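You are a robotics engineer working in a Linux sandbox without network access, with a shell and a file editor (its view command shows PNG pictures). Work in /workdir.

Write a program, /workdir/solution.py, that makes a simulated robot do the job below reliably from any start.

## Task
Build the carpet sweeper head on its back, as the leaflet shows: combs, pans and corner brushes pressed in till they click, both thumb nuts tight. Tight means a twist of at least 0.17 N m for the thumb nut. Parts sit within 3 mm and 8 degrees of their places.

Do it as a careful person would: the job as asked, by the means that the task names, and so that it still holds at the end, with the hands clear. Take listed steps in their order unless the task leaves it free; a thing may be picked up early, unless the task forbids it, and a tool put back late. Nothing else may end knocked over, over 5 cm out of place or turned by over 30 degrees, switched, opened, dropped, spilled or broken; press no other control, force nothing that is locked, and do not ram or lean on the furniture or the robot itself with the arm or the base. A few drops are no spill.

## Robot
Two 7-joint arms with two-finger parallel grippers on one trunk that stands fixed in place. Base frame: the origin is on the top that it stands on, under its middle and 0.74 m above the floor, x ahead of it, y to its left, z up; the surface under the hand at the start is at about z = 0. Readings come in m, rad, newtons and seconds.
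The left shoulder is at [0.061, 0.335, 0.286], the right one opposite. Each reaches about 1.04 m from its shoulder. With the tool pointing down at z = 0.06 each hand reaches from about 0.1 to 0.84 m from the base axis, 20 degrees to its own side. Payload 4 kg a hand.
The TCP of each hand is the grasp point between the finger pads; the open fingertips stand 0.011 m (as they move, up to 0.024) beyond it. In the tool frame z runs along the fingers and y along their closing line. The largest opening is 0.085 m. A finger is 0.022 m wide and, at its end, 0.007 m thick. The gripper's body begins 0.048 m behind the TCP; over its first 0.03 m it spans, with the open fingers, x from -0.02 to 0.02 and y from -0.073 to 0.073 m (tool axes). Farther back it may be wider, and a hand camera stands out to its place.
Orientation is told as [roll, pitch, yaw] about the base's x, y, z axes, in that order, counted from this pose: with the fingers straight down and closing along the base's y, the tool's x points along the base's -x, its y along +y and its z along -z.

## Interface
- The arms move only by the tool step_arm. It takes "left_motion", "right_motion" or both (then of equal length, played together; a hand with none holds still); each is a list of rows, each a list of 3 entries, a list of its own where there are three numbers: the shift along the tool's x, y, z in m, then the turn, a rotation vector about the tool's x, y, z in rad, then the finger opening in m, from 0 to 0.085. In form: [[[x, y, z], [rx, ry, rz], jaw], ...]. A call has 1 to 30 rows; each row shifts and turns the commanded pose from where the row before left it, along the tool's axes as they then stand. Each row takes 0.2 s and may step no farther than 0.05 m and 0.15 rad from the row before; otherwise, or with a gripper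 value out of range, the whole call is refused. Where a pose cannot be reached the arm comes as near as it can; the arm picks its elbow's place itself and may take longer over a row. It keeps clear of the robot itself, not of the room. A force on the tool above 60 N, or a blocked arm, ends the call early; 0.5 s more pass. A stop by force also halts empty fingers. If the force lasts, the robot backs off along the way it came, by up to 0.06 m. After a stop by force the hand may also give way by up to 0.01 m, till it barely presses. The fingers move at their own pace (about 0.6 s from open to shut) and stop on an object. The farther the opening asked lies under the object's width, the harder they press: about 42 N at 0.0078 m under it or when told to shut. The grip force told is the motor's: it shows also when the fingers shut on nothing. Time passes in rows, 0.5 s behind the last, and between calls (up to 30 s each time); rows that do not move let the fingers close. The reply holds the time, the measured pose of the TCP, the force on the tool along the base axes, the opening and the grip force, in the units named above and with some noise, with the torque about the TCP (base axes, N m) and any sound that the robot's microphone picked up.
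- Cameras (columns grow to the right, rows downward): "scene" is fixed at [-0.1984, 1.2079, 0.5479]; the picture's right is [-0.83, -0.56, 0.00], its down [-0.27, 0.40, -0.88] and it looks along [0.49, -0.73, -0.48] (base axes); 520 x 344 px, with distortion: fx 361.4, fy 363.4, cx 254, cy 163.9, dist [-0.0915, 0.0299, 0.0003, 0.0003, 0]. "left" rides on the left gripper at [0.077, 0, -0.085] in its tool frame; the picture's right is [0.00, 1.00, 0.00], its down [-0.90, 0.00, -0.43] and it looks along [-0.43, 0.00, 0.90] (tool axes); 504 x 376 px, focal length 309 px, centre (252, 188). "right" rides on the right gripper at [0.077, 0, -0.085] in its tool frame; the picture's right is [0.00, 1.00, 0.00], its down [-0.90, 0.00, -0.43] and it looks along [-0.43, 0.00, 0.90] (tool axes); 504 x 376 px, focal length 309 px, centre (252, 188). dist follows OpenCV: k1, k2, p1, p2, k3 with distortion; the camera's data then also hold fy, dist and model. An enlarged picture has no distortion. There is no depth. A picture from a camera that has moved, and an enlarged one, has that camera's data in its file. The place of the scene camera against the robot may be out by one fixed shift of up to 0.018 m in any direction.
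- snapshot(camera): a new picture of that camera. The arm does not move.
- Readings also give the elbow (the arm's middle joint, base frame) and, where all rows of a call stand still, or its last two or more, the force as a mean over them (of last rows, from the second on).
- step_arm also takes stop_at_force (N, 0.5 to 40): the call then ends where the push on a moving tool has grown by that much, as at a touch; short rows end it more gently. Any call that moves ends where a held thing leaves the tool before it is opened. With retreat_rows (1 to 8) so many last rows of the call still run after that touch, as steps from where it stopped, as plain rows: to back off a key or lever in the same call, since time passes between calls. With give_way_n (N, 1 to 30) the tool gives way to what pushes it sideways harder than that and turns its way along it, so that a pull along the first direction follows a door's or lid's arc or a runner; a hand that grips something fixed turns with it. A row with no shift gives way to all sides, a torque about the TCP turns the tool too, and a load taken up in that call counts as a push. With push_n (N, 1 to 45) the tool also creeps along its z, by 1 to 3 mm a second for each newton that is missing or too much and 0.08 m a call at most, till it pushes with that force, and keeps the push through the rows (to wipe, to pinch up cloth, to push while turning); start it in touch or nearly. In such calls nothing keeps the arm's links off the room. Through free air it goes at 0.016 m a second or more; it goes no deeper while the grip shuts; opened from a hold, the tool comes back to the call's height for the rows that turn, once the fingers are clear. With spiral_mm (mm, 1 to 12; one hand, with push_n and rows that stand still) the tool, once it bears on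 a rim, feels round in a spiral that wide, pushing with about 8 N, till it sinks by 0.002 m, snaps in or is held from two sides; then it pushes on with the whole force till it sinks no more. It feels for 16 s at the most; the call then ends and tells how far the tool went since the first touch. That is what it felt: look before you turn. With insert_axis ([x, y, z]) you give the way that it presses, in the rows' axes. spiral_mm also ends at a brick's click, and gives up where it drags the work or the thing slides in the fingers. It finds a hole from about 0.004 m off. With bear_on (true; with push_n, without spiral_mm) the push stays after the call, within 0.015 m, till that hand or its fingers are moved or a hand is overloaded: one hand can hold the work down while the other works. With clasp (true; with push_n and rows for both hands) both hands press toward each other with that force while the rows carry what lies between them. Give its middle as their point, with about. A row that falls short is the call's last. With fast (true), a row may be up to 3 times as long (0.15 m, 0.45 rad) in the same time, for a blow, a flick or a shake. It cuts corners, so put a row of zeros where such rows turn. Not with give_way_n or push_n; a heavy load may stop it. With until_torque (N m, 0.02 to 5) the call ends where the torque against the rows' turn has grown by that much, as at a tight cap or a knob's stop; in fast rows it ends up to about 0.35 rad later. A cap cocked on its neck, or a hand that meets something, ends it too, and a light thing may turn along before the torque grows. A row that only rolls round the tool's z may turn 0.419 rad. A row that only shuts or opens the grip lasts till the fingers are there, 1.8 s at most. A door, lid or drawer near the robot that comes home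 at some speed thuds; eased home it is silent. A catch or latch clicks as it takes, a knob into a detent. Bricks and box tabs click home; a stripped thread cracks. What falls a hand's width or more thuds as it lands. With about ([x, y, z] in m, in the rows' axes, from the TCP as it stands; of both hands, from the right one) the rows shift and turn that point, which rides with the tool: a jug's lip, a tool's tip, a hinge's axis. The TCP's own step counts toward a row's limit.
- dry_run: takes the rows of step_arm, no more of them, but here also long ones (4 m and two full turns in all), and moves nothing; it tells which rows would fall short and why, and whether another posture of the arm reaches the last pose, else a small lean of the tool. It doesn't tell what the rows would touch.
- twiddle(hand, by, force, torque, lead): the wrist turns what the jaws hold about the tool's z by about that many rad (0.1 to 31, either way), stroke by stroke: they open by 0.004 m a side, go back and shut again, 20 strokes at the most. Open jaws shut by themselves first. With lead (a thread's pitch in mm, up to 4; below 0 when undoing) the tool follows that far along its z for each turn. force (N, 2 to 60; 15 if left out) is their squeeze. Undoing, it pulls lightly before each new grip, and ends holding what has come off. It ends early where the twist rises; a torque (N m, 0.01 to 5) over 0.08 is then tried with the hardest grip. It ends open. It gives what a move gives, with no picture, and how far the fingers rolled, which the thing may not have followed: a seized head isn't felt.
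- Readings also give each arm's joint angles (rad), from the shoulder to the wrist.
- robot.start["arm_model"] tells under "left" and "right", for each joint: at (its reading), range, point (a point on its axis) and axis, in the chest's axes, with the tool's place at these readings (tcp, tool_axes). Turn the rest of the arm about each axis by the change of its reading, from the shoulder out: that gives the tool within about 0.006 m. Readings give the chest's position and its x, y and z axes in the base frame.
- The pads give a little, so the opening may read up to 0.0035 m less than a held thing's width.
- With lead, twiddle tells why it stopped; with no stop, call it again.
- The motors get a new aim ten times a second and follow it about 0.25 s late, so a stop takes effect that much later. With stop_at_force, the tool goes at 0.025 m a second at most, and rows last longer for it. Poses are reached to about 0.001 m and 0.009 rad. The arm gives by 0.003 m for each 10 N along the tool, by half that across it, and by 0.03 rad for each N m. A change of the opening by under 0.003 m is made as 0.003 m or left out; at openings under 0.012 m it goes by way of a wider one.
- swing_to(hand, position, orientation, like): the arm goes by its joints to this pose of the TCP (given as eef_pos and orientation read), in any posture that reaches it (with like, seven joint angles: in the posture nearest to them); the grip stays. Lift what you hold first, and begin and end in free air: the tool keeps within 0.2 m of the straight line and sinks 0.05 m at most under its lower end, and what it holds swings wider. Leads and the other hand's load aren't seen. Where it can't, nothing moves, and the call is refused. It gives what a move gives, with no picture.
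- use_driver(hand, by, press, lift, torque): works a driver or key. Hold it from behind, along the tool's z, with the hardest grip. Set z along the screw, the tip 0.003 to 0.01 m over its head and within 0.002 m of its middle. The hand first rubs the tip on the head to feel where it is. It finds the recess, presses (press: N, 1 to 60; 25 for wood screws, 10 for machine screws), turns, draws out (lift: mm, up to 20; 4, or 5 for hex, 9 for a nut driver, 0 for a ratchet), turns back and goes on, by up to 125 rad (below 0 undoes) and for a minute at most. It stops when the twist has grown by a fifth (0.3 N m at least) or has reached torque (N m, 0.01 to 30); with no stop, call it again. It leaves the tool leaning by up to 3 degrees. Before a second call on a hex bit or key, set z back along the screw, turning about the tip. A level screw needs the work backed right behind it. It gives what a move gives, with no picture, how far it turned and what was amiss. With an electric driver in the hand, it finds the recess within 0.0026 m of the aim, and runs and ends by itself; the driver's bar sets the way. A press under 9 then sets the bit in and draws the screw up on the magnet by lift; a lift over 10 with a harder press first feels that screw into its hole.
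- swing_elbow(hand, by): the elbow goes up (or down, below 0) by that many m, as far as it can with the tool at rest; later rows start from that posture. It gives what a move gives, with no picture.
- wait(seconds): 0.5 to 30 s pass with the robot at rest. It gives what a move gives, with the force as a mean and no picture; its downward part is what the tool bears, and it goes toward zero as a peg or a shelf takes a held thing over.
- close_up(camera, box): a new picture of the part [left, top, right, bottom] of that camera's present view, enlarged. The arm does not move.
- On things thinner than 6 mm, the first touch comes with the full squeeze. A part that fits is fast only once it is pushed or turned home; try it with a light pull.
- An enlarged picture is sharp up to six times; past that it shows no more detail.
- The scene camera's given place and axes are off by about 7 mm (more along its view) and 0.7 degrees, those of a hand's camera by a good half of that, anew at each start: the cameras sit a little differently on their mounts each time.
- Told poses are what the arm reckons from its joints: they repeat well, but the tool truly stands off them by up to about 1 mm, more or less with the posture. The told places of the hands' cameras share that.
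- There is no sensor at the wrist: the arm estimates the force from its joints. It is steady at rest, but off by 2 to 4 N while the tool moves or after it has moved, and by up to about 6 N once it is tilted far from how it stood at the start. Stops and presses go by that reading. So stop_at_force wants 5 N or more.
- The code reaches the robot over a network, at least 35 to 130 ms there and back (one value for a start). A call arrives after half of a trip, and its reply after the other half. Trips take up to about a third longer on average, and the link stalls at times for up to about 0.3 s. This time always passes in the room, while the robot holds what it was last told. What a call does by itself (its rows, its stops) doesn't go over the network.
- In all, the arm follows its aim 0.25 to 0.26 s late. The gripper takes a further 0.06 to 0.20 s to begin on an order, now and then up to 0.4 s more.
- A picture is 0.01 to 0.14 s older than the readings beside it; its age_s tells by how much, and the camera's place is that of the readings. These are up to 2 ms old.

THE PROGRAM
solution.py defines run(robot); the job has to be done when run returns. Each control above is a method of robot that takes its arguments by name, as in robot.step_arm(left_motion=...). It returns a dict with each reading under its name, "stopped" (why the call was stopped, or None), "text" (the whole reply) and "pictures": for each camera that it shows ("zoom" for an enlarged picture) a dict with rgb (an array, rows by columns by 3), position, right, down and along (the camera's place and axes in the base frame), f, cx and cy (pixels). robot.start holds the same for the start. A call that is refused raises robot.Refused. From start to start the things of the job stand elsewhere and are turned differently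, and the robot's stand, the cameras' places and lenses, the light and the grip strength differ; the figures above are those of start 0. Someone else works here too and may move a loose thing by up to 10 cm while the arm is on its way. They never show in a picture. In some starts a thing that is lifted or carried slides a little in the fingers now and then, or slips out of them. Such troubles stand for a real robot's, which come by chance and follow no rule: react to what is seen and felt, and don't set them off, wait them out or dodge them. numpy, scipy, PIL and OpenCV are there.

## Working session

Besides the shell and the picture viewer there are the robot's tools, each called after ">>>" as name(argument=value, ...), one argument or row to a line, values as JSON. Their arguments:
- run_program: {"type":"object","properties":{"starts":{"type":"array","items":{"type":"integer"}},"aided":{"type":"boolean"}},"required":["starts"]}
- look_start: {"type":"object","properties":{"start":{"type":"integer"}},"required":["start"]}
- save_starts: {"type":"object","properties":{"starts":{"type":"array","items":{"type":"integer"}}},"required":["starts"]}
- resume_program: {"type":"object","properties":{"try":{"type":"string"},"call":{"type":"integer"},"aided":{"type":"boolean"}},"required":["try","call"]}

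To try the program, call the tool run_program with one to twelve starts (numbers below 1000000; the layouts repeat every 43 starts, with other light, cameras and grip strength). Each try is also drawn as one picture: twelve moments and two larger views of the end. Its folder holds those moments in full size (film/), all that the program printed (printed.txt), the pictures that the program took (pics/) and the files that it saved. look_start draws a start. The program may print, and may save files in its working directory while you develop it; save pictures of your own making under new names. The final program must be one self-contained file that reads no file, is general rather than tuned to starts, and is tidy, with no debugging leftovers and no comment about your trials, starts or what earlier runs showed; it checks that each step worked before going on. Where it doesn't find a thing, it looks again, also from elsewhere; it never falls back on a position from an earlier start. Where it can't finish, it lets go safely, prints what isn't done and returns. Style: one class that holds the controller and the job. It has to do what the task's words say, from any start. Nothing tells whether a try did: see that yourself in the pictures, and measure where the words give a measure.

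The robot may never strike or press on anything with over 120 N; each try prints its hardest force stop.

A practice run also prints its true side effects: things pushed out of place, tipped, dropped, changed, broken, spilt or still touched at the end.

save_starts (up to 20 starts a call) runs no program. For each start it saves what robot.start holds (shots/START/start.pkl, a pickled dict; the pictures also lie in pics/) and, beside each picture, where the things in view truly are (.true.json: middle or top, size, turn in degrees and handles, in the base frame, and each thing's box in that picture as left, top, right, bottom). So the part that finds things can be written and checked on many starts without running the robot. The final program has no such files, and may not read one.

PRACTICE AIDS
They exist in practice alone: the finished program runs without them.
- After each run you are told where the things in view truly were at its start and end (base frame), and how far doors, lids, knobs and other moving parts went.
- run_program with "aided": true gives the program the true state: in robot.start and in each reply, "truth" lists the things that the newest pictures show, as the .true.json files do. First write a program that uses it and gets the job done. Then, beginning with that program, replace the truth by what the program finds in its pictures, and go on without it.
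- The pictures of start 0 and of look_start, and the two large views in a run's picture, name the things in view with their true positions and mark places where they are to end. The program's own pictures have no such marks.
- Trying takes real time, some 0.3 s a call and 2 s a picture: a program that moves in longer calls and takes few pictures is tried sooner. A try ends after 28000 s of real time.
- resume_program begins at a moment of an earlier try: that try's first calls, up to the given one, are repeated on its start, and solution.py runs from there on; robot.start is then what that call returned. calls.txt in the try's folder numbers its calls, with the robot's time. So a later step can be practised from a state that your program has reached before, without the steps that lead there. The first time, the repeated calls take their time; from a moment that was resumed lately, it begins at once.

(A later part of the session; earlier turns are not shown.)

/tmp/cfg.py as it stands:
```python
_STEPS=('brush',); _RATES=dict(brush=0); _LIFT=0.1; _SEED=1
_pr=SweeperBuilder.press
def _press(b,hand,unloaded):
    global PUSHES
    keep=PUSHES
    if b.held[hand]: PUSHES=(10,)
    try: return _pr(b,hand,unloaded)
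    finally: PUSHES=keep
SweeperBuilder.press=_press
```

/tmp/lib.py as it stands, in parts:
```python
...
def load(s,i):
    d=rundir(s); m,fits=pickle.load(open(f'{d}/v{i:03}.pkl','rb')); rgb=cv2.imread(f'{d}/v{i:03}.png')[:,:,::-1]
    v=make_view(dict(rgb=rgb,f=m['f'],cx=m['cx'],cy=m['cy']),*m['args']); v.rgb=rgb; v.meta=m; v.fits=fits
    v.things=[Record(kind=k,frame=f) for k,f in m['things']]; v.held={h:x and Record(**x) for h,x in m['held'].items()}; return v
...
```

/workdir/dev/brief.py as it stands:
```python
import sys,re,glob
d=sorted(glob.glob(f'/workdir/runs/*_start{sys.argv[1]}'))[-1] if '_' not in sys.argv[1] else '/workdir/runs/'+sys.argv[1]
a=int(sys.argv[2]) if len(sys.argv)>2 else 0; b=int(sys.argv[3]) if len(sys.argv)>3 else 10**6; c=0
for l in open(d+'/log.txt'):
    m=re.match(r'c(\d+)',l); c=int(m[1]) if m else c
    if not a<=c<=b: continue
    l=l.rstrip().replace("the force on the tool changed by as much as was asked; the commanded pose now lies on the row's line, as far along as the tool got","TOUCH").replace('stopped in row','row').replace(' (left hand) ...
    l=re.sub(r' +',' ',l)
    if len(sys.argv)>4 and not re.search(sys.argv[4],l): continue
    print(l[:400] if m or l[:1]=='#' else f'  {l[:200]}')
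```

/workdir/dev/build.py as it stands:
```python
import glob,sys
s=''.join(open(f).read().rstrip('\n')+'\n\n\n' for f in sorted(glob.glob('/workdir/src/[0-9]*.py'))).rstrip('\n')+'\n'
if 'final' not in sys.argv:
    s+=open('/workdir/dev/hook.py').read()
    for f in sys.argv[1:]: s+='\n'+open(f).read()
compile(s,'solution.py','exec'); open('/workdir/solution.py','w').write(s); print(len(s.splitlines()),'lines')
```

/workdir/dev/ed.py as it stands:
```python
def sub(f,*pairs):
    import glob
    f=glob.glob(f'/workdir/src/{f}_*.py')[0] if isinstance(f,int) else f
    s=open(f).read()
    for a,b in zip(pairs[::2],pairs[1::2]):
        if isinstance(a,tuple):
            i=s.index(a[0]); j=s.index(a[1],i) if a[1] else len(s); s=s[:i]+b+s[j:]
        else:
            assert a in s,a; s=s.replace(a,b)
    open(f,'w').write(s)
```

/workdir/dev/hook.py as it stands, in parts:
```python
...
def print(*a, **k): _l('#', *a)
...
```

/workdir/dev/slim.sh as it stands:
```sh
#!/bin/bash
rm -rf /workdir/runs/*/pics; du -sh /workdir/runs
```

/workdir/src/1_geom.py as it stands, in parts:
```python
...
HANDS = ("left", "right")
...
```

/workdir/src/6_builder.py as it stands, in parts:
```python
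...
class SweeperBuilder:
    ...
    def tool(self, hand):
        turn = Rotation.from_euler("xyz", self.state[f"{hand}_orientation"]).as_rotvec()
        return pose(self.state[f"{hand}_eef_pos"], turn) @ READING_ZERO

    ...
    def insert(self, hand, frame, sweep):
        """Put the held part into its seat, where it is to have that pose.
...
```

```bash
cd /workdir; bash dev/slim.sh >/dev/null 2>&1; grep -hE "press_on_top|# Trouble|snap" runs/036_start36/log.txt | cut -c1-140 | awk '/snap|Trouble|feel/' | head -40; echo; for s in 3 11; do grep -h snap runs/036_start$s/log.txt | cut -c1-130; done
```

```text
c72 t133 r press_on_top/touch_down/feel n8 [165.2  98.4  88.7] F [1.2, -1.0, 2.3] o0.0 g48 stopped in row 8 (right hand): the force on the t
c79 t142 r _press/press/bear n4 [165.   97.9  87.5] F [-2.55, -6.37, 37.92] o0.0 g49 heard: snap
c116 t204 l press_on_top/touch_down/feel n8 [325.2  99.   88.8] F [0.0, -2.0, 3.6] o0.0 g48 stopped in row 8 (left hand): the force on the t
c122 t212 l _press/press/bear n4 [325.2  98.8  87.4] F [-0.03, 2.12, 34.29] o0.0 g49 heard: snap
c156 t259 l press_on_top/touch_down/feel n8 [322.7 371.   89.7] F [0.9, -1.5, 3.0] o0.0 g49 stopped in row 8 (left hand): the force on the t
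# Trouble: the brush does not click home.
c233 t387 l press_on_top/touch_down/feel n8 [321.8 367.5  89.9] F [1.1, -1.4, 3.9] o0.0 g48 stopped in row 7 (left hand): the force on the t
# Trouble: the brush does not click home.
c310 t519 l press_on_top/touch_down/feel n8 [322.9 369.1  89.8] F [2.3, 0.4, 3.3] o0.0 g49 stopped in row 8 (left hand): the force on the to
# Trouble: the brush does not click home.
c389 t649 l press_on_top/touch_down/feel n8 [324.3 368.5  90. ] F [0.8, -0.3, 5.5] o0.0 g49 stopped in row 8 (left hand): the force on the t
# Trouble: the brush does not click home.
# Trouble: the brush is not seen between the fingers.
c482 t807 r press_on_top/touch_down/feel n8 [321.4 368.   90.9] F [0.5, -0.8, 2.0] o0.0 g49 stopped in row 8 (right hand): the force on the 
c488 t815 r _press/press/bear n4 [321.6 368.3  89.4] F [-2.16, -7.22, 25.7] o0.0 g49 heard: snap
# Trouble: the brush is not in its place.
c541 t903 r press_on_top/touch_down/feel n8 [161.6 365.   91.1] F [-0.4, 1.1, 2.4] o0.0 g49 stopped in row 8 (right hand): the force on the 
c547 t911 r _press/press/bear n4 [161.8 365.1  89.7] F [-1.45, -5.33, 27.23] o0.0 g48 heard: snap

c76 t154 l _press/press/bear n4 [348.7 747.6  87.4] F [-3.2, -5.24, 31.34] o0.0 g36 heard: snap
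c111 t206 l _press/press/bear n4 [359.3 479.2  88.6] F [-2.74, -1.75, 27.43] o0.0 g36 heard: snap
c154 t267 l _press/press/bear n4 [189.4 739.5  89.4] F [-1.36, -6.51, 38.15] o0.0 g36 heard: snap
c204 t334 l _press/press/bear n4 [199.9 472.1  89.3] F [-0.27, -2.33, 30.61] o0.0 g36 heard: snap
c71 t144 l _press/press/bear n4 [205.3   1.8  87.3] F [-0.32, 3.72, 25.41] o0.0 g46 heard: snap
c117 t206 l _press/press/bear n4 [362.9  23.   88.1] F [-1.59, 5.98, 36.03] o0.0 g46 heard: snap
c160 t266 l _press/press/bear n4 [330.2 289.2  89.1] F [-3.37, 1.42, 34.33] o0.0 g46 heard: snap
c202 t329 r _press/press/bear n4 [172.6 271.1  89.9] F [-1.73, -2.64, 18.41] o0.0 g46 heard: snap
```

```bash
cd /workdir; python3 dev/brief.py 036_start36 140 167 '^c|#' | cut -c1-125; python3 dev/brief.py 036_start36 389 400 'bear' | cut -c1-125;  python3 dev/brief.py 036_start36 165 200 'view' | head -3; python3 - <<'E'
import sys; sys.path.insert(0,'/workdir/dev')
from lib import *
for f in sorted(glob.glob('/workdir/runs/036_start36/v*.pkl')):
    i=int(f[-7:-4]); v=load('036_start36',i); h=[h for h in HANDS if v.held[h]]
    if h and 'take_aim' in v.meta['who'] and v.tool[2,3]<.1: print(i,h,v.tool[:3,3].round(3),(v.tool[:3,2]).round(2),(v.tool[:3,1]).round(2))
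E
```

```text
c140 view 22 insert/take_aim/_lk
c141 t240 l _deliver/insert/take_aim n7 [323. 369.8 84.5] F [1.8, -0.7, 0.9] o27.9 g59
c142 t241 l insert/take_aim/settle n2 [322. 371. 86.] F [0.9, -1.5, 1.2] o27.9 g59
c143 view 23 insert/take_aim/_lk
c145 t243 l _lw/lower/settle n2 [322.4 370.2 85.1] F [0.7, -2.0, 1.2] o27.9 g59
c146 t244 l _lw/lower/touch_down n3 [322.3 370.2 85.1] F [0.66, -2.03, 1.15] o27.9 g58
c147 t246 l lower/touch_down/feel n10 [322.1 370.4 72.9] F [2.1, -1.4, 1.9] o27.9 g58 row 8: TOUCH
c148 t248 l lower/touch_down/bear n4 [322.3 370.5 72.9] F [2.09, -1.52, 4.86] o27.9 g59
c149 t249 l _press/press/bear n4 [322.6 370.5 73. ] F [1.29, -1.7, 10.55] o27.9 g59
c150 t250 l _press/press/bear n4 [322.6 370.6 73. ] F [1.72, -1.49, 5.56] o27.9 g59
# lower brush True [0.3 0.5 1.8]
c151 t252 l let_go/release/set_jaw n2 [322.7 370.8 71.9] F [1.71, -1.39, 2.04] o33.6 g0
c152 t253 l let_go/release/back_off n5 [326.1 376.1 117.2] F [2.4, -1.4, 1.7] o33.6 g0
c153 t254 l insert/press_on_top/set_jaw n2 [326.1 376.1 117.1] F [2.41, -1.35, 1.72] o0.0 g47
c154 t255 l insert/press_on_top/settle n3 [322.7 370.3 97.3] F [1.4, -1.1, 1.8] o0.0 g48
c155 t257 l insert/press_on_top/touch_down n3 [322.9 370.4 97.5] F [1.46, -1.05, 1.76] o0.0 g48
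c156 t259 l press_on_top/touch_down/feel n8 [322.7 371. 89.7] F [0.9, -1.5, 3.0] o0.0 g49 row 8: TOUCH
c157 t260 l press_on_top/touch_down/bear n4 [322.6 370. 89.7] F [0.85, -0.66, 4.27] o0.0 g49
c158 t261 l _press/press/bear n4 [323.7 371.3 89.2] F [0.95, 1.39, 10.58] o0.0 g48
c159 t263 l _press/press/bear n4 [324. 371.8 88.7] F [1.65, 0.97, 16.59] o0.0 g49
c160 t264 l _press/press/bear n4 [324. 371.5 88.4] F [0.12, -1.14, 26.27] o0.0 g49
c161 t265 l _press/press/bear n4 [324.2 371.4 88.4] F [-0.26, -1.33, 29.37] o0.0 g49
c162 t267 l _press/press/bear n4 [324.1 371.1 88.3] F [-0.12, -0.92, 34.45] o0.0 g48
c163 t268 l _press/press/bear n4 [324. 371.1 88.2] F [-0.56, -3.43, 42.96] o0.0 g49
c164 t270 l _press/press/bear n4 [323.9 371.1 88.2] F [-0.95, -3.6, 45.77] o0.0 g49
c165 t271 l _press/press/bear n4 [323.9 371. 88.2] F [-2.83, -1.27, 50.82] o0.0 g49
c166 t272 l _press/press/bear n4 [320.1 370.2 89.9] F [2.39, 0.06, 4.42] o0.0 g49
c167 t274 l insert/press_on_top/back_off n5 [323.6 376.1 133.7] F [2.3, -1.8, 1.0] o0.0 g47
# Trouble: the brush does not click home.
c390 t650 l press_on_top/touch_down/bear n4 [324. 368.4 90. ] F [1.05, 0.04, 5.25] o0.0 g49
c391 t652 l _press/press/bear n4 [324.6 368.5 89.5] F [2.28, 0.14, 8.76] o0.0 g48
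c392 t653 l _press/press/bear n4 [325.2 369.1 88.6] F [1.08, -1.02, 18.13] o0.0 g49
c393 t654 l _press/press/bear n4 [325.3 368.9 88.6] F [-0.3, -0.37, 24.38] o0.0 g48
c394 t656 l _press/press/bear n4 [325.3 369.2 88.5] F [-0.7, -1.59, 30.11] o0.0 g48
c395 t657 l _press/press/bear n4 [325.6 368.9 88.4] F [-1.7, -0.64, 36.07] o0.0 g49
c396 t658 l _press/press/bear n4 [325.1 369. 88.3] F [-1.95, -1.19, 42.03] o0.0 g49
c397 t660 l _press/press/bear n4 [325.4 368.6 88.3] F [-3.48, -0.72, 48.15] o0.0 g48
c398 t661 l _press/press/bear n4 [325. 368.9 88.2] F [-2.39, -1.2, 48.16] o0.0 g49
c399 t662 l _press/press/bear n4 [321.4 367.7 90. ] F [1.7, -0.44, 2.4] o0.0 g49
c172 view 24 sweep/look_at/_lk
c175 view 25 examine/look_at/_lk
c178 view 26 examine/look_at/_lk
13 ['right'] [0.17 0.1  0.08] [-0.  0. -1.] [ 0.49  0.87 -0.  ]
18 ['left'] [0.33 0.1  0.09] [-0.01  0.   -1.  ] [-0.49 -0.87  0.  ]
23 ['left'] [0.32 0.37 0.09] [-0.07 -0.12 -0.99] [ 0.87 -0.49 -0.  ]
35 ['left'] [0.32 0.37 0.09] [-0.1   0.11 -0.99] [-0.7  -0.71 -0.  ]
47 ['left'] [0.32 0.37 0.09] [-0.12 -0.07 -0.99] [ 0.5  -0.87 -0.  ]
59 ['left'] [0.32 0.37 0.09] [-0.14 -0.04 -0.99] [ 0.27 -0.96  0.  ]
74 ['right'] [0.32 0.36 0.09] [ 0.08  0.28 -0.96] [ 0.97 -0.25  0.  ]
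85 ['right'] [0.17 0.36 0.09] [-0.38  0.22 -0.9 ] [-0.49 -0.87 -0.  ]
```

```bash
cd /workdir; python3 - <<'E'
import sys,re; sys.path.insert(0,'dev')
from ed import sub
sub(6,'tips[:, 2].min() + 0.003]','tips[:, 2].min() + 0.0006]')
E
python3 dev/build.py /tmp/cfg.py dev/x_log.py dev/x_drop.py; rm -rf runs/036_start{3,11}
```

```text
2249 lines
```

>>> run_program(
  starts=[36,2],
  aided=true,
)

```text
start 36: the program ran to its end; ended at 327 s after 195 calls; force stops 0; side effects: none; picture: runs/037_start36/film.png
truly, at the start (base frame, m): sweeper housing middle [0.243, 0.234, 0.03], turned -89.0 degrees; brush roller middle [0.178, 0.581, 0.028], turned -112.0 degrees; wheel guard middle [0.597, -0.072, 0.004], turned 146.0 degrees; brush roller middle [0.245, 0.554, 0.028], turned -112.0 degrees; wheel guard middle [0.436, -0.047, 0.004], turned -92.0 degrees; sweeper wheel middle [0.251, 0.024, 0.03], turned -109.0 degrees; sweeper wheel middle [0.234, -0.025, 0.03], turned -109.0 degrees; sweeper wheel middle [0.218, -0.074, 0.03], turned -109.0 degrees; brush comb middle [0.435, 0.353, 0.005], turned -78.0 degrees; dust pan middle [0.377, 0.562, 0.02], turned -102.0 degrees; thumb nut middle [0.393, 0.013, 0.005], turned -100.0 degrees; brush comb middle [0.437, 0.152, 0.005], turned -113.0 degrees; dust pan middle [0.563, 0.575, 0.02], turned -131.0 degrees; thumb nut middle [0.436, -0.228, 0.005], turned 80.0 degrees; corner brush middle [0.376, -0.109, 0.01], turned -150.0 degrees; corner brush middle [0.318, -0.178, 0.01], turned -69.0 degrees
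truly, at the end (base frame, m): sweeper housing middle [0.243, 0.233, 0.03], turned -90.0 degrees; brush roller middle [0.178, 0.581, 0.028], turned -112.0 degrees; wheel guard middle [0.597, -0.072, 0.004], turned 146.0 degrees; brush roller middle [0.245, 0.554, 0.028], turned -112.0 degrees; wheel guard middle [0.436, -0.047, 0.004], turned -92.0 degrees; sweeper wheel middle [0.251, 0.024, 0.03], turned -109.0 degrees; sweeper wheel middle [0.234, -0.025, 0.03], turned -109.0 degrees; sweeper wheel middle [0.218, -0.074, 0.03], turned -109.0 degrees; brush comb middle [0.435, 0.353, 0.005], turned -78.0 degrees; dust pan middle [0.377, 0.562, 0.02], turned -102.0 degrees; thumb nut middle [0.393, 0.013, 0.005], turned -100.0 degrees; brush comb middle [0.437, 0.152, 0.005], turned -113.0 degrees; dust pan middle [0.563, 0.575, 0.02], turned -131.0 degrees; thumb nut middle [0.436, -0.228, 0.005], turned 80.0 degrees; corner brush middle [0.323, 0.098, 0.054], turned -140.0 degrees; corner brush middle [0.163, 0.368, 0.054], turned 175.0 degrees
# The sweeper head is built.
 real 403

start 2: the program ran to its end; ended at 397 s after 227 calls; force stops 0; side effects: none; picture: runs/037_start2/film.png
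truly, at the start (base frame, m): sweeper housing middle [0.276, 0.24, 0.03], turned 97.0 degrees; brush roller middle [0.218, 0.529, 0.028], turned -84.0 degrees; wheel guard middle [0.413, 0.008, 0.004], turned -97.0 degrees; brush roller middle [0.29, 0.537, 0.028], turned -84.0 degrees; wheel guard middle [0.403, -0.059, 0.004], turned -82.0 degrees; sweeper wheel middle [0.225, 0.002, 0.03], turned -93.0 degrees; sweeper wheel middle [0.223, -0.05, 0.03], turned -93.0 degrees; sweeper wheel middle [0.22, -0.102, 0.03], turned -93.0 degrees; sweeper wheel middle [0.217, -0.154, 0.03], turned -93.0 degrees; brush comb middle [0.437, 0.349, 0.019], turned -89.0 degrees; dust pan middle [0.374, 0.606, 0.02], turned -97.0 degrees; thumb nut middle [0.652, -0.14, 0.005], turned 32.0 degrees; brush comb middle [0.458, 0.154, 0.019], turned -83.0 degrees; dust pan middle [0.459, 0.592, 0.02], turned -98.0 degrees; thumb nut middle [0.6, -0.005, 0.005], turned -13.0 degrees; corner brush middle [0.419, -0.219, 0.01], turned -132.0 degrees
truly, at the end (base frame, m): sweeper housing middle [0.277, 0.238, 0.03], turned 97.0 degrees; brush roller middle [0.218, 0.529, 0.028], turned -84.0 degrees; wheel guard middle [0.413, 0.008, 0.004], turned -97.0 degrees; brush roller middle [0.29, 0.537, 0.028], turned -84.0 degrees; wheel guard middle [0.403, -0.059, 0.004], turned -82.0 degrees; sweeper wheel middle [0.225, 0.002, 0.03], turned -93.0 degrees; sweeper wheel middle [0.223, -0.05, 0.03], turned -93.0 degrees; sweeper wheel middle [0.22, -0.102, 0.03], turned -93.0 degrees; sweeper wheel middle [0.217, -0.154, 0.03], turned -93.0 degrees; brush comb middle [0.437, 0.349, 0.019], turned -89.0 degrees; dust pan middle [0.374, 0.606, 0.02], turned -97.0 degrees; brush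 comb middle [0.458, 0.154, 0.019], turned -83.0 degrees; dust pan middle [0.459, 0.592, 0.02], turned -98.0 degrees; corner brush middle [0.339, 0.382, 0.054], turned 138.0 degrees; corner brush middle [0.215, 0.094, 0.054], turned -1.0 degrees; corner brush middle [0.374, 0.115, 0.054], turned -9.0 degrees
# Trouble: the brush is not in its place.
# FOUND brush v21-24 table zrow [0. 0. 1.] ([1.0, -0.0, -1.0], 0.01, 0)
# The sweeper head is built.
 real 446
```

```bash
cd /workdir; python3 dev/build.py dev/x_log.py; rm -rf runs/036_* runs/037_* runs/035_start{6,9,13,8}; rm -rf /tmp/src_038; cp -r src /tmp/src_038; du -sh runs
```

```text
2201 lines
1.9G	runs
```

>>> run_program(
  starts=[79,80,74,53,48,59,63,50,64,45,52,54],
  aided=true,
)

```text
start 79: the program ran to its end; ended at 2105 s after 1110 calls; force stops 0; side effects: none; picture: runs/038_start79/film.png
truly, at the start (base frame, m): sweeper housing middle [0.243, 0.234, 0.03], turned -89.0 degrees; brush roller middle [0.178, 0.581, 0.028], turned -112.0 degrees; wheel guard middle [0.597, -0.072, 0.004], turned 146.0 degrees; brush roller middle [0.245, 0.554, 0.028], turned -112.0 degrees; wheel guard middle [0.436, -0.047, 0.004], turned -92.0 degrees; sweeper wheel middle [0.251, 0.024, 0.03], turned -109.0 degrees; sweeper wheel middle [0.234, -0.025, 0.03], turned -109.0 degrees; sweeper wheel middle [0.218, -0.074, 0.03], turned -109.0 degrees; brush comb middle [0.435, 0.353, 0.005], turned -78.0 degrees; dust pan middle [0.376, 0.562, 0.02], turned -102.0 degrees; thumb nut middle [0.393, 0.013, 0.005], turned -100.0 degrees; brush comb middle [0.437, 0.152, 0.005], turned -113.0 degrees; dust pan middle [0.563, 0.575, 0.02], turned -131.0 degrees; thumb nut middle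 [0.436, -0.228, 0.005], turned 80.0 degrees; corner brush middle [0.376, -0.108, 0.01], turned -150.0 degrees; corner brush middle [0.318, -0.178, 0.01], turned -69.0 degrees
truly, at the end (base frame, m): sweeper housing middle [0.337, 0.146, 0.03], turned -134.0 degrees; brush roller middle [0.321, 0.161, 0.04], turned 46.0 degrees; wheel guard middle [0.406, 0.217, 0.048], turned -133.0 degrees; brush roller middle [0.354, 0.13, 0.04], turned 46.0 degrees; wheel guard middle [0.268, 0.074, 0.048], turned -133.0 degrees; sweeper wheel middle [0.23, 0.108, 0.04], turned -133.0 degrees; sweeper wheel middle [0.305, 0.037, 0.04], turned -134.0 degrees; sweeper wheel middle [0.368, 0.253, 0.04], turned -134.0 degrees; sweeper wheel middle [0.444, 0.182, 0.04], turned -134.0 degrees; brush comb middle [0.303, 0.178, 0.023], turned 46.0 degrees; dust pan middle [0.392, 0.094, 0.024], turned -134.0 degrees; thumb nut middle [0.406, 0.218, 0.06], turned 86.0 degrees; brush comb middle [0.371, 0.113, 0.023], turned 46.0 degrees; dust pan middle [0.283, 0.198, 0.024], turned 46.0 degrees; thumb nut middle [0.268, 0.073, 0.057], turned -142.0 degrees; corner brush middle [0.318, -0.178, 0.01], turned -69.0 degrees
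# Trouble: the nut is not in its place.
# FOUND nut v160-163 prop zrow [0.02 0.03 1.  ] ([-0.0, 0.0, 1.0], 0.059, 0)
# Trouble: the nut is not in its place.
# FOUND nut v168-171 prop zrow [-0.03 -0.04  1.  ] ([-1.0, 0.0, 0.0], 0.059, 0)
# Trouble: the nut is not in its place.
# Not done: 1 x nut, 4 x brush.
 real 3591

start 80: the program ran to its end; ended at 1738 s after 937 calls; force stops 0; side effects: none; picture: runs/038_start80/film.png
truly, at the start (base frame, m): sweeper housing middle [0.266, 0.102, 0.03], turned -93.0 degrees; brush roller middle [0.173, 0.443, 0.028], turned -97.0 degrees; wheel guard middle [0.34, -0.135, 0.004], turned -90.0 degrees; brush roller middle [0.245, 0.434, 0.028], turned -97.0 degrees; wheel guard middle [0.377, -0.195, 0.004], turned -96.0 degrees; sweeper wheel middle [0.212, -0.129, 0.03], turned -98.0 degrees; sweeper wheel middle [0.205, -0.18, 0.03], turned -98.0 degrees; sweeper wheel middle [0.198, -0.232, 0.03], turned -98.0 degrees; sweeper wheel middle [0.189, -0.283, 0.03], turned -98.0 degrees; thumb nut middle [0.463, -0.133, 0.005], turned -151.0 degrees; brush comb middle [0.401, 0.009, 0.019], turned -87.0 degrees; dust pan middle [0.523, 0.468, 0.02], turned 15.0 degrees; thumb nut middle [0.336, -0.383, 0.005], turned 53.0 degrees; corner brush middle [0.493, -0.38, 0.01], turned -22.0 degrees; corner brush middle [0.36, -0.308, 0.01], turned -105.0 degrees; corner brush middle [0.301, -0.289, 0.01], turned -143.0 degrees
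truly, at the end (base frame, m): sweeper housing middle [0.265, 0.096, 0.03], turned -93.0 degrees; brush roller middle [0.287, 0.095, 0.04], turned 87.0 degrees; wheel guard middle [0.271, 0.197, 0.048], turned -92.0 degrees; brush roller middle [0.242, 0.097, 0.04], turned 87.0 degrees; wheel guard middle [0.26, -0.004, 0.048], turned -93.0 degrees; sweeper wheel middle [0.218, 0.198, 0.04], turned -93.0 degrees; sweeper wheel middle [0.312, -0.006, 0.04], turned -93.0 degrees; sweeper wheel middle [0.208, 0.0, 0.04], turned -93.0 degrees; dust pan middle [0.34, 0.092, 0.024], turned -93.0 degrees; dust pan middle [0.189, 0.1, 0.024], turned -93.0 degrees; thumb nut middle [0.26, -0.004, 0.057], turned 120.0 degrees; corner brush middle [0.192, 0.235, 0.054], turned -91.0 degrees; corner brush middle [0.178, -0.034, 0.054], turned -169.0 degrees; corner brush middle [0.338, -0.043, 0.054], turned -82.0 degrees; soap pump middle [0.296, 0.724, 0.062], turned -90.0 degrees; soap pump middle [0.296, 0.656, 0.062], turned -90.0 degrees
# Trouble: the pan is not in its place.
# FOUND pan v23-26 table zrow [0. 0. 1.] ([-0.0, -0.0, -0.0], 0.02, 0)
# The sweeper head is built.
 real 3113

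start 74: the program ran to its end; ended at 1995 s after 1053 calls; force stops 0; side effects: none; picture: runs/038_start74/film.png
truly, at the start (base frame, m): sweeper housing middle [0.325, -0.17, 0.03], turned -96.0 degrees; brush roller middle [0.293, 0.166, 0.028], turned -73.0 degrees; wheel guard middle [0.342, -0.691, 0.004], turned 50.0 degrees; brush roller middle [0.362, 0.186, 0.028], turned -73.0 degrees; wheel guard middle [0.394, -0.449, 0.004], turned -90.0 degrees; sweeper wheel middle [0.252, -0.377, 0.03], turned -92.0 degrees; sweeper wheel middle [0.251, -0.428, 0.03], turned -92.0 degrees; sweeper wheel middle [0.249, -0.48, 0.03], turned -92.0 degrees; sweeper wheel middle [0.246, -0.532, 0.03], turned -92.0 degrees; brush comb middle [0.465, -0.055, 0.019], turned -90.0 degrees; dust pan middle [0.076, 0.126, 0.02], turned -83.0 degrees; thumb nut middle [0.114, -0.54, 0.005], turned 39.0 degrees; brush comb middle [0.104, -0.162, 0.005], turned -83.0 degrees; dust pan middle [0.542, 0.203, 0.02], turned 105.0 degrees; thumb nut middle [0.112, -0.432, 0.005], turned 75.0 degrees; corner brush middle [0.33, -0.373, 0.01], turned -46.0 degrees
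truly, at the end (base frame, m): sweeper housing middle [0.343, -0.171, 0.03], turned -88.0 degrees; brush roller middle [0.321, -0.172, 0.04], turned -88.0 degrees; wheel guard middle [0.34, -0.072, 0.048], turned 92.0 degrees; brush roller middle [0.366, -0.17, 0.04], turned -88.0 degrees; wheel guard middle [0.346, -0.271, 0.048], turned -87.0 degrees; sweeper wheel middle [0.288, -0.072, 0.04], turned -88.0 degrees; sweeper wheel middle [0.398, -0.269, 0.04], turned -88.0 degrees; sweeper wheel middle [0.294, -0.274, 0.04], turned -88.0 degrees; sweeper wheel middle [0.392, -0.069, 0.04], turned -89.0 degrees; brush comb middle [0.296, -0.173, 0.023], turned -88.0 degrees; dust pan middle [0.267, -0.174, 0.024], turned 91.0 degrees; thumb nut middle [0.34, -0.072, 0.057], turned 35.0 degrees; brush comb middle [0.39, -0.17, 0.023], turned 91.0 degrees; dust pan middle [0.418, -0.169, 0.024], turned 92.0 degrees; thumb nut middle [0.346, -0.271, 0.057], turned -25.0 degrees; corner brush middle [0.267, -0.309, 0.054], turned 17.0 degrees
# FOUND pan v29-32 table zrow [0. 0. 1.] ([0.0, 1.0, -0.0], 0.02, 0)
# Trouble: the guard is not in its place.
# FOUND guard v76-79 table zrow [0. 0. 1.] ([1.0, -2.0, -0.0], 0.004, 0)
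# Trouble: the fingers did not shut on the nut.
# FOUND nut v109-120 housing zrow [ 0. -0.  1.] ([1.0, -1.0, -0.0], 0.06, 0)
# The sweeper head is built.
 real 3706

start 53: the program ran to its end; ended at 1601 s after 875 calls; force stops 0; side effects: none; picture: runs/038_start53/film.png
truly, at the start (base frame, m): sweeper housing middle [0.289, 0.167, 0.03], turned 94.0 degrees; brush roller middle [0.203, 0.46, 0.028], turned -105.0 degrees; wheel guard middle [0.526, -0.333, 0.004], turned -82.0 degrees; brush roller middle [0.272, 0.441, 0.028], turned -105.0 degrees; wheel guard middle [0.323, -0.132, 0.004], turned -179.0 degrees; sweeper wheel middle [0.25, -0.053, 0.03], turned -96.0 degrees; sweeper wheel middle [0.244, -0.105, 0.03], turned -96.0 degrees; sweeper wheel middle [0.239, -0.157, 0.03], turned -96.0 degrees; sweeper wheel middle [0.232, -0.208, 0.03], turned -96.0 degrees; brush comb middle [0.449, 0.245, 0.019], turned -79.0 degrees; dust pan middle [0.366, 0.501, 0.02], turned -88.0 degrees; thumb nut middle [0.138, 0.049, 0.005], turned -115.0 degrees; brush comb middle [0.43, 0.03, 0.019], turned -93.0 degrees; dust pan middle [0.511, 0.57, 0.02], turned -14.0 degrees; thumb nut middle [0.067, -0.193, 0.005], turned 120.0 degrees; corner brush middle [0.26, -0.381, 0.01], turned -102.0 degrees
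truly, at the end (base frame, m): sweeper housing middle [0.277, 0.16, 0.03], turned 95.0 degrees; brush roller middle [0.3, 0.161, 0.04], turned 95.0 degrees; wheel guard middle [0.27, 0.26, 0.048], turned -84.0 degrees; brush roller middle [0.255, 0.158, 0.04], turned 94.0 degrees; wheel guard middle [0.286, 0.06, 0.048], turned -86.0 degrees; sweeper wheel middle [0.321, 0.265, 0.04], turned -85.0 degrees; sweeper wheel middle [0.217, 0.255, 0.04], turned -85.0 degrees; sweeper wheel middle [0.234, 0.056, 0.04], turned -85.0 degrees; sweeper wheel middle [0.337, 0.064, 0.04], turned -85.0 degrees; brush comb middle [0.324, 0.164, 0.023], turned -85.0 degrees; dust pan middle [0.202, 0.154, 0.024], turned -85.0 degrees; thumb nut middle [0.285, 0.06, 0.057], turned -160.0 degrees; brush comb middle [0.231, 0.156, 0.023], turned -85.0 degrees; dust pan middle [0.353, 0.166, 0.024], turned -85.0 degrees; thumb nut middle [0.269, 0.26, 0.057], turned -141.0 degrees; corner brush middle [0.187, 0.288, 0.054], turned -126.0 degrees
# The sweeper head is built.
 real 3186

start 48: the program ran to its end; ended at 1789 s after 959 calls; force stops 0; side effects: none; picture: runs/038_start48/film.png
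truly, at the start (base frame, m): sweeper housing middle [0.284, 0.185, 0.03], turned -89.0 degrees; brush roller middle [0.137, 0.486, 0.028], turned -72.0 degrees; wheel guard middle [0.09, 0.163, 0.004], turned -139.0 degrees; brush roller middle [0.206, 0.508, 0.028], turned -72.0 degrees; wheel guard middle [0.388, -0.06, 0.004], turned 97.0 degrees; sweeper wheel middle [0.222, -0.004, 0.03], turned -96.0 degrees; sweeper wheel middle [0.217, -0.056, 0.03], turned -96.0 degrees; sweeper wheel middle [0.211, -0.108, 0.03], turned -96.0 degrees; sweeper wheel middle [0.205, -0.159, 0.03], turned -96.0 degrees; brush comb middle [0.418, 0.314, 0.019], turned -92.0 degrees; dust pan middle [0.328, 0.461, 0.02], turned -80.0 degrees; brush comb middle [0.412, 0.073, 0.019], turned -90.0 degrees; dust pan middle [0.485, 0.534, 0.02], turned 158.0 degrees; thumb nut middle [0.526, -0.116, 0.005], turned 34.0 degrees; corner brush middle [0.188, -0.233, 0.01], turned -122.0 degrees; corner brush middle [0.249, -0.215, 0.01], turned -155.0 degrees
truly, at the end (base frame, m): sweeper housing middle [0.281, 0.185, 0.03], turned -91.0 degrees; brush roller middle [0.304, 0.185, 0.04], turned 89.0 degrees; wheel guard middle [0.28, 0.085, 0.048], turned 89.0 degrees; brush roller middle [0.258, 0.185, 0.04], turned 89.0 degrees; wheel guard middle [0.282, 0.285, 0.048], turned 90.0 degrees; sweeper wheel middle [0.23, 0.285, 0.04], turned -90.0 degrees; sweeper wheel middle [0.229, 0.085, 0.04], turned -91.0 degrees; sweeper wheel middle [0.332, 0.084, 0.04], turned -90.0 degrees; sweeper wheel middle [0.334, 0.284, 0.04], turned -91.0 degrees; brush comb middle [0.328, 0.185, 0.023], turned 89.0 degrees; dust pan middle [0.357, 0.184, 0.024], turned -91.0 degrees; thumb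 nut middle [0.28, 0.085, 0.057], turned 50.0 degrees; brush comb middle [0.234, 0.186, 0.023], turned -90.0 degrees; dust pan middle [0.206, 0.186, 0.024], turned 90.0 degrees; thumb nut middle [0.282, 0.285, 0.057], turned -146.0 degrees; corner brush middle [0.203, 0.321, 0.054], turned 163.0 degrees
# Trouble: the pan is not in its place.
# FOUND pan v26-29 table zrow [0. 0. 1.] ([0.0, -1.0, -0.0], 0.02, 0)
# The sweeper head is built.
 real 3476

start 59: the program ran to its end; ended at 1753 s after 939 calls; force stops 0; side effects: none; picture: runs/038_start59/film.png
truly, at the start (base frame, m): sweeper housing middle [0.297, 0.142, 0.03], turned 99.0 degrees; brush roller middle [0.176, 0.483, 0.028], turned -107.0 degrees; wheel guard middle [0.39, -0.085, 0.004], turned -90.0 degrees; brush roller middle [0.245, 0.462, 0.028], turned -107.0 degrees; wheel guard middle [0.329, -0.201, 0.004], turned 176.0 degrees; sweeper wheel middle [0.213, -0.074, 0.03], turned -106.0 degrees; sweeper wheel middle [0.199, -0.124, 0.03], turned -106.0 degrees; sweeper wheel middle [0.185, -0.174, 0.03], turned -106.0 degrees; sweeper wheel middle [0.17, -0.224, 0.03], turned -106.0 degrees; brush comb middle [0.461, 0.266, 0.019], turned -91.0 degrees; dust pan middle [0.375, 0.417, 0.02], turned -93.0 degrees; thumb nut middle [0.307, -0.334, 0.005], turned -67.0 degrees; brush comb middle [0.459, 0.073, 0.019], turned -89.0 degrees; dust pan middle [0.49, 0.457, 0.02], turned 107.0 degrees; thumb nut middle [0.437, -0.25, 0.005], turned -63.0 degrees; corner brush middle [0.456, -0.149, 0.01], turned -17.0 degrees
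truly, at the end (base frame, m): sweeper housing middle [0.293, 0.139, 0.03], turned 99.0 degrees; brush roller middle [0.315, 0.143, 0.04], turned 99.0 degrees; wheel guard middle [0.277, 0.238, 0.048], turned -81.0 degrees; brush roller middle [0.271, 0.136, 0.04], turned 99.0 degrees; wheel guard middle [0.31, 0.04, 0.048], turned -81.0 degrees; sweeper wheel middle [0.225, 0.229, 0.04], turned -80.0 degrees; sweeper wheel middle [0.258, 0.031, 0.04], turned -81.0 degrees; sweeper wheel middle [0.361, 0.048, 0.04], turned -81.0 degrees; sweeper wheel middle [0.328, 0.246, 0.04], turned -81.0 degrees; brush comb middle [0.339, 0.147, 0.023], turned -81.0 degrees; dust pan middle [0.218, 0.127, 0.024], turned -80.0 degrees; thumb nut middle [0.309, 0.041, 0.057], turned -41.0 degrees; brush comb middle [0.246, 0.132, 0.023], turned -81.0 degrees; dust pan middle [0.368, 0.152, 0.024], turned 99.0 degrees; thumb nut middle [0.277, 0.238, 0.057], turned 115.0 degrees; corner brush middle [0.394, 0.019, 0.054], turned -96.0 degrees
# Trouble: the pan slipped out of the left hand.
# FOUND pan v22-25 table zrow [0. 0. 1.] ([-1.0, -0.0, -0.0], 0.02, 0)
# Trouble: the brush slipped out of the right hand.
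# FOUND brush v104-107 table zrow [0. 0. 1.] None
# The sweeper head is built.
 real 3258

start 63: the program ran to its end; ended at 1759 s after 947 calls; force stops 0; side effects: none; picture: runs/038_start63/film.png
truly, at the start (base frame, m): sweeper housing middle [0.312, 0.125, 0.03], turned -90.0 degrees; brush roller middle [0.174, 0.496, 0.028], turned -124.0 degrees; wheel guard middle [0.418, -0.155, 0.004], turned -5.0 degrees; wheel guard middle [0.518, -0.151, 0.004], turned 175.0 degrees; sweeper wheel middle [0.286, -0.097, 0.03], turned -85.0 degrees; sweeper wheel middle [0.291, -0.149, 0.03], turned -85.0 degrees; sweeper wheel middle [0.295, -0.201, 0.03], turned -85.0 degrees; sweeper wheel middle [0.298, -0.253, 0.03], turned -85.0 degrees; brush comb middle [0.471, 0.31, 0.019], turned -86.0 degrees; dust pan middle [0.528, 0.563, 0.02], turned -168.0 degrees; thumb nut middle [0.385, -0.288, 0.005], turned 33.0 degrees; brush comb middle [0.465, 0.049, 0.019], turned -95.0 degrees; dust pan middle [0.461, 0.488, 0.02], turned -2.0 degrees; thumb nut middle [0.215, -0.316, 0.005], turned -163.0 degrees; corner brush middle [0.662, -0.238, 0.01], turned -60.0 degrees; corner brush middle [0.068, 0.055, 0.01], turned -139.0 degrees
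truly, at the end (base frame, m): sweeper housing middle [0.305, 0.122, 0.03], turned -89.0 degrees; brush roller middle [0.327, 0.124, 0.04], turned 91.0 degrees; wheel guard middle [0.303, 0.223, 0.048], turned -88.0 degrees; brush roller middle [0.283, 0.122, 0.04], turned 91.0 degrees; wheel guard middle [0.307, 0.022, 0.048], turned -89.0 degrees; sweeper wheel middle [0.354, 0.224, 0.04], turned -88.0 degrees; sweeper wheel middle [0.359, 0.023, 0.04], turned -89.0 degrees; sweeper wheel middle [0.256, 0.02, 0.04], turned -88.0 degrees; brush comb middle [0.352, 0.123, 0.023], turned 91.0 degrees; dust pan middle [0.229, 0.12, 0.024], turned 91.0 degrees; thumb nut middle [0.308, 0.022, 0.057], turned 137.0 degrees; brush comb middle [0.258, 0.121, 0.023], turned -88.0 degrees; dust pan middle [0.381, 0.124, 0.024], turned -89.0 degrees; corner brush middle [0.382, 0.259, 0.054], turned -124.0 degrees; corner brush middle [0.389, -0.011, 0.054], turned 135.0 degrees; corner brush middle [0.229, -0.015, 0.054], turned 152.0 degrees
# The sweeper head is built.
 real 3486

start 50: the program ran to its end; ended at 1822 s after 953 calls; force stops 0; side effects: none; picture: runs/038_start50/film.png
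truly, at the start (base frame, m): sweeper housing middle [0.265, 0.274, 0.03], turned 87.0 degrees; brush roller middle [0.146, 0.557, 0.028], turned -75.0 degrees; wheel guard middle [0.449, -0.004, 0.004], turned -99.0 degrees; brush roller middle [0.216, 0.575, 0.028], turned -75.0 degrees; wheel guard middle [0.325, -0.076, 0.004], turned -177.0 degrees; sweeper wheel middle [0.229, 0.038, 0.03], turned -86.0 degrees; sweeper wheel middle [0.233, -0.013, 0.03], turned -86.0 degrees; sweeper wheel middle [0.236, -0.065, 0.03], turned -86.0 degrees; sweeper wheel middle [0.239, -0.117, 0.03], turned -86.0 degrees; brush comb middle [0.44, 0.426, 0.005], turned 73.0 degrees; dust pan middle [0.343, 0.639, 0.02], turned 92.0 degrees; thumb nut middle [0.55, -0.127, 0.005], turned -35.0 degrees; brush comb middle [0.407, 0.172, 0.019], turned -86.0 degrees; dust pan middle [0.554, 0.631, 0.02], turned -96.0 degrees; corner brush middle [0.435, -0.093, 0.01], turned -155.0 degrees; corner brush middle [0.445, -0.167, 0.01], turned -24.0 degrees
truly, at the end (base frame, m): sweeper housing middle [0.292, 0.27, 0.03], turned 85.0 degrees; brush roller middle [0.315, 0.268, 0.04], turned 85.0 degrees; wheel guard middle [0.284, 0.17, 0.048], turned -94.0 degrees; brush roller middle [0.27, 0.271, 0.04], turned 85.0 degrees; wheel guard middle [0.3, 0.369, 0.048], turned -94.0 degrees; sweeper wheel middle [0.336, 0.166, 0.04], turned -94.0 degrees; sweeper wheel middle [0.232, 0.174, 0.04], turned -95.0 degrees; sweeper wheel middle [0.249, 0.373, 0.04], turned -95.0 degrees; sweeper wheel middle [0.352, 0.365, 0.04], turned -94.0 degrees; brush comb middle [0.246, 0.274, 0.023], turned 85.0 degrees; dust pan middle [0.217, 0.276, 0.024], turned 85.0 degrees; thumb nut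 middle [0.301, 0.37, 0.057], turned 79.0 degrees; dust pan middle [0.368, 0.264, 0.024], turned -95.0 degrees; thumb nut middle [0.284, 0.17, 0.057], turned -89.0 degrees; corner brush middle [0.202, 0.142, 0.054], turned -132.0 degrees; corner brush middle [0.383, 0.398, 0.054], turned 17.0 degrees
# The sweeper head is built.
 real 3310

start 64: the program ran to its end; ended at 1832 s after 1005 calls; force stops 0; side effects: none; picture: runs/038_start64/film.png
truly, at the start (base frame, m): sweeper housing middle [0.265, 0.269, 0.03], turned -97.0 degrees; brush roller middle [0.168, 0.556, 0.028], turned -91.0 degrees; wheel guard middle [0.376, 0.034, 0.004], turned 72.0 degrees; brush roller middle [0.24, 0.555, 0.028], turned -91.0 degrees; wheel guard middle [0.36, -0.056, 0.004], turned -100.0 degrees; sweeper wheel middle [0.134, 0.031, 0.03], turned -60.0 degrees; sweeper wheel middle [0.16, -0.014, 0.03], turned -60.0 degrees; sweeper wheel middle [0.186, -0.058, 0.03], turned -60.0 degrees; sweeper wheel middle [0.211, -0.104, 0.03], turned -60.0 degrees; brush comb middle [0.445, 0.265, 0.005], turned 80.0 degrees; dust pan middle [0.316, 0.582, 0.02], turned -98.0 degrees; thumb nut middle [0.43, 0.119, 0.005], turned 93.0 degrees; brush comb middle [0.611, -0.088, 0.005], turned 89.0 degrees; dust pan middle [0.526, 0.585, 0.02], turned -112.0 degrees; thumb nut middle [0.33, -0.157, 0.005], turned 103.0 degrees; corner brush middle [0.409, -0.278, 0.01], turned 153.0 degrees
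truly, at the end (base frame, m): sweeper housing middle [0.278, 0.265, 0.03], turned -96.0 degrees; brush roller middle [0.3, 0.262, 0.04], turned 84.0 degrees; wheel guard middle [0.268, 0.166, 0.048], turned 84.0 degrees; brush roller middle [0.255, 0.267, 0.04], turned 84.0 degrees; wheel guard middle [0.288, 0.364, 0.048], turned -96.0 degrees; sweeper wheel middle [0.339, 0.359, 0.04], turned -96.0 degrees; sweeper wheel middle [0.215, 0.17, 0.04], turned -96.0 degrees; sweeper wheel middle [0.236, 0.369, 0.04], turned 85.0 degrees; sweeper wheel middle [0.319, 0.159, 0.04], turned -96.0 degrees; brush comb middle [0.231, 0.27, 0.023], turned 84.0 degrees; dust pan middle [0.353, 0.257, 0.024], turned -96.0 degrees; thumb nut middle [0.267, 0.165, 0.057], turned 162.0 degrees; brush comb middle [0.324, 0.26, 0.023], turned 84.0 degrees; dust pan middle [0.202, 0.272, 0.024], turned 84.0 degrees; thumb nut middle [0.288, 0.364, 0.057], turned -153.0 degrees; corner brush middle [0.184, 0.139, 0.054], turned -118.0 degrees
# Trouble: the comb slipped out of the left hand.
# FOUND comb v19-22 table zrow [ 0.    0.99 -0.16] ([-0.0, -1.0, -1.0], 0.005, 99)
# Trouble: the wheel has slid too far in the fingers.
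# The sweeper head is built.
 real 3345

start 45: the program ran to its end; ended at 2181 s after 1191 calls; force stops 0; side effects: sweeper brush3 on the floor; picture: runs/038_start45/film.png
truly, at the start (base frame, m): sweeper housing middle [0.276, 0.24, 0.03], turned 97.0 degrees; brush roller middle [0.218, 0.529, 0.028], turned -84.0 degrees; wheel guard middle [0.413, 0.008, 0.004], turned -97.0 degrees; brush roller middle [0.29, 0.537, 0.028], turned -84.0 degrees; wheel guard middle [0.403, -0.059, 0.004], turned -82.0 degrees; sweeper wheel middle [0.225, 0.002, 0.03], turned -93.0 degrees; sweeper wheel middle [0.223, -0.05, 0.03], turned -93.0 degrees; sweeper wheel middle [0.22, -0.102, 0.03], turned -93.0 degrees; sweeper wheel middle [0.217, -0.154, 0.03], turned -93.0 degrees; brush comb middle [0.437, 0.349, 0.019], turned -89.0 degrees; dust pan middle [0.374, 0.606, 0.02], turned -97.0 degrees; thumb nut middle [0.652, -0.14, 0.005], turned 32.0 degrees; brush comb middle [0.458, 0.154, 0.019], turned -83.0 degrees; dust pan middle [0.459, 0.592, 0.02], turned -98.0 degrees; thumb nut middle [0.6, -0.005, 0.005], turned -13.0 degrees; corner brush middle [0.419, -0.219, 0.01], turned -132.0 degrees
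truly, at the end (base frame, m): sweeper housing middle [0.045, 0.148, 0.03], turned 151.0 degrees; brush roller middle [0.055, 0.168, 0.04], turned 151.0 degrees; wheel guard middle [0.132, 0.1, 0.048], turned -28.0 degrees; brush roller middle [0.033, 0.128, 0.04], turned 151.0 degrees; wheel guard middle [-0.044, 0.196, 0.048], turned 152.0 degrees; sweeper wheel middle [0.108, 0.055, 0.04], turned -29.0 degrees; sweeper wheel middle [0.158, 0.146, 0.04], turned -28.0 degrees; sweeper wheel middle [-0.019, 0.242, 0.04], turned -29.0 degrees; sweeper wheel middle [-0.068, 0.15, 0.04], turned -29.0 degrees; brush comb middle [0.068, 0.189, 0.023], turned 151.0 degrees; dust pan middle [0.009, 0.082, 0.024], turned -29.0 degrees; thumb nut middle [0.133, 0.1, 0.058], turned 129.0 degrees; brush comb middle [0.023, 0.107, 0.023], turned -28.0 degrees; dust pan middle [0.081, 0.215, 0.024], turned 151.0 degrees; thumb nut middle [-0.043, 0.196, 0.059], turned -180.0 degrees; corner brush middle [0.419, -0.219, 0.01], turned -132.0 degrees
# Trouble: the nut is not in its place.
# FOUND nut v182-185 prop zrow [0.05 0.01 1.  ] ([1.0, -0.0, -0.0], 0.058, 0)
# Trouble: the nut is not in its place.
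# FOUND nut v190-193 prop zrow [-0.03  0.03  1.  ] ([-1.0, -1.0, -1.0], 0.058, 0)
# Trouble: the nut is not in its place.
# Not done: 1 x nut, 4 x brush.
 real 3729

start 52: the program ran to its end; ended at 1718 s after 941 calls; force stops 0; side effects: none; picture: runs/038_start52/film.png
truly, at the start (base frame, m): sweeper housing middle [0.32, 0.236, 0.03], turned -91.0 degrees; wheel guard middle [0.404, 0.035, 0.004], turned -85.0 degrees; brush roller middle [0.224, 0.554, 0.028], turned -111.0 degrees; wheel guard middle [0.374, -0.297, 0.004], turned 118.0 degrees; sweeper wheel middle [0.253, 0.01, 0.03], turned -93.0 degrees; sweeper wheel middle [0.251, -0.041, 0.03], turned -93.0 degrees; sweeper wheel middle [0.248, -0.093, 0.03], turned -93.0 degrees; sweeper wheel middle [0.244, -0.145, 0.03], turned -93.0 degrees; brush comb middle [0.469, 0.365, 0.005], turned 84.0 degrees; dust pan middle [0.348, 0.581, 0.02], turned -111.0 degrees; thumb nut middle [0.479, -0.08, 0.005], turned -82.0 degrees; brush comb middle [0.146, 0.126, 0.005], turned -112.0 degrees; dust pan middle [0.476, 0.584, 0.02], turned 84.0 degrees; thumb nut middle [0.08, -0.023, 0.005], turned 162.0 degrees; corner brush middle [0.633, -0.056, 0.01], turned 49.0 degrees; corner brush middle [0.182, -0.224, 0.01], turned -104.0 degrees
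truly, at the end (base frame, m): sweeper housing middle [0.323, 0.226, 0.03], turned -90.0 degrees; brush roller middle [0.345, 0.226, 0.04], turned 90.0 degrees; wheel guard middle [0.322, 0.326, 0.048], turned -90.0 degrees; brush roller middle [0.3, 0.226, 0.04], turned 90.0 degrees; wheel guard middle [0.324, 0.126, 0.048], turned 90.0 degrees; sweeper wheel middle [0.271, 0.125, 0.04], turned -89.0 degrees; sweeper wheel middle [0.375, 0.126, 0.04], turned -89.0 degrees; sweeper wheel middle [0.27, 0.325, 0.04], turned -90.0 degrees; sweeper wheel middle [0.374, 0.327, 0.04], turned -90.0 degrees; brush comb middle [0.276, 0.226, 0.023], turned 91.0 degrees; dust pan middle [0.247, 0.225, 0.024], turned -90.0 degrees; thumb nut middle [0.322, 0.326, 0.057], turned 106.0 degrees; brush comb middle [0.37, 0.226, 0.023], turned 90.0 degrees; dust pan middle [0.398, 0.227, 0.024], turned 90.0 degrees; thumb nut middle [0.323, 0.126, 0.057], turned -117.0 degrees; corner brush middle [0.242, 0.36, 0.054], turned 105.0 degrees
# Trouble: the pan slipped out of the left hand.
# FOUND pan v31-34 table zrow [0. 0. 1.] ([0.0, 1.0, -0.0], 0.02, 0)
# The sweeper head is built.
 real 3270

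start 54: the program ran to its end; ended at 1710 s after 936 calls; force stops 0; side effects: none; picture: runs/038_start54/film.png
truly, at the start (base frame, m): sweeper housing middle [0.268, 0.147, 0.03], turned -83.0 degrees; brush roller middle [0.189, 0.467, 0.028], turned -70.0 degrees; wheel guard middle [0.371, -0.09, 0.004], turned -93.0 degrees; brush roller middle [0.257, 0.492, 0.028], turned -70.0 degrees; wheel guard middle [0.41, -0.143, 0.004], turned -88.0 degrees; sweeper wheel middle [0.241, -0.062, 0.03], turned -90.0 degrees; sweeper wheel middle [0.241, -0.114, 0.03], turned -90.0 degrees; sweeper wheel middle [0.241, -0.166, 0.03], turned -90.0 degrees; sweeper wheel middle [0.24, -0.218, 0.03], turned -90.0 degrees; brush comb middle [0.46, 0.277, 0.005], turned 72.0 degrees; dust pan middle [0.401, 0.469, 0.02], turned -88.0 degrees; thumb nut middle [0.144, -0.09, 0.005], turned -117.0 degrees; brush comb middle [0.429, 0.037, 0.005], turned -95.0 degrees; dust pan middle [0.551, 0.517, 0.02], turned 87.0 degrees; thumb nut middle [0.528, -0.102, 0.005], turned -39.0 degrees; corner brush middle [0.324, -0.202, 0.01], turned 149.0 degrees
truly, at the end (base frame, m): sweeper housing middle [0.264, 0.14, 0.03], turned -85.0 degrees; brush roller middle [0.287, 0.142, 0.04], turned 95.0 degrees; wheel guard middle [0.256, 0.241, 0.048], turned -84.0 degrees; brush roller middle [0.242, 0.138, 0.04], turned 95.0 degrees; wheel guard middle [0.274, 0.041, 0.048], turned -85.0 degrees; sweeper wheel middle [0.204, 0.235, 0.04], turned -84.0 degrees; sweeper wheel middle [0.307, 0.245, 0.04], turned -84.0 degrees; sweeper wheel middle [0.326, 0.045, 0.04], turned -85.0 degrees; sweeper wheel middle [0.222, 0.036, 0.04], turned -85.0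 degrees; brush comb middle [0.217, 0.136, 0.023], turned 95.0 degrees; dust pan middle [0.189, 0.134, 0.024], turned -85.0 degrees; thumb nut middle [0.273, 0.041, 0.057], turned 20.0 degrees; brush comb middle [0.311, 0.145, 0.023], turned 95.0 degrees; dust pan middle [0.34, 0.147, 0.024], turned 95.0 degrees; thumb nut middle [0.255, 0.24, 0.057], turned 37.0 degrees; corner brush middle [0.332, 0.282, 0.054], turned -130.0 degrees
# The sweeper head is built.
 real 3318
```

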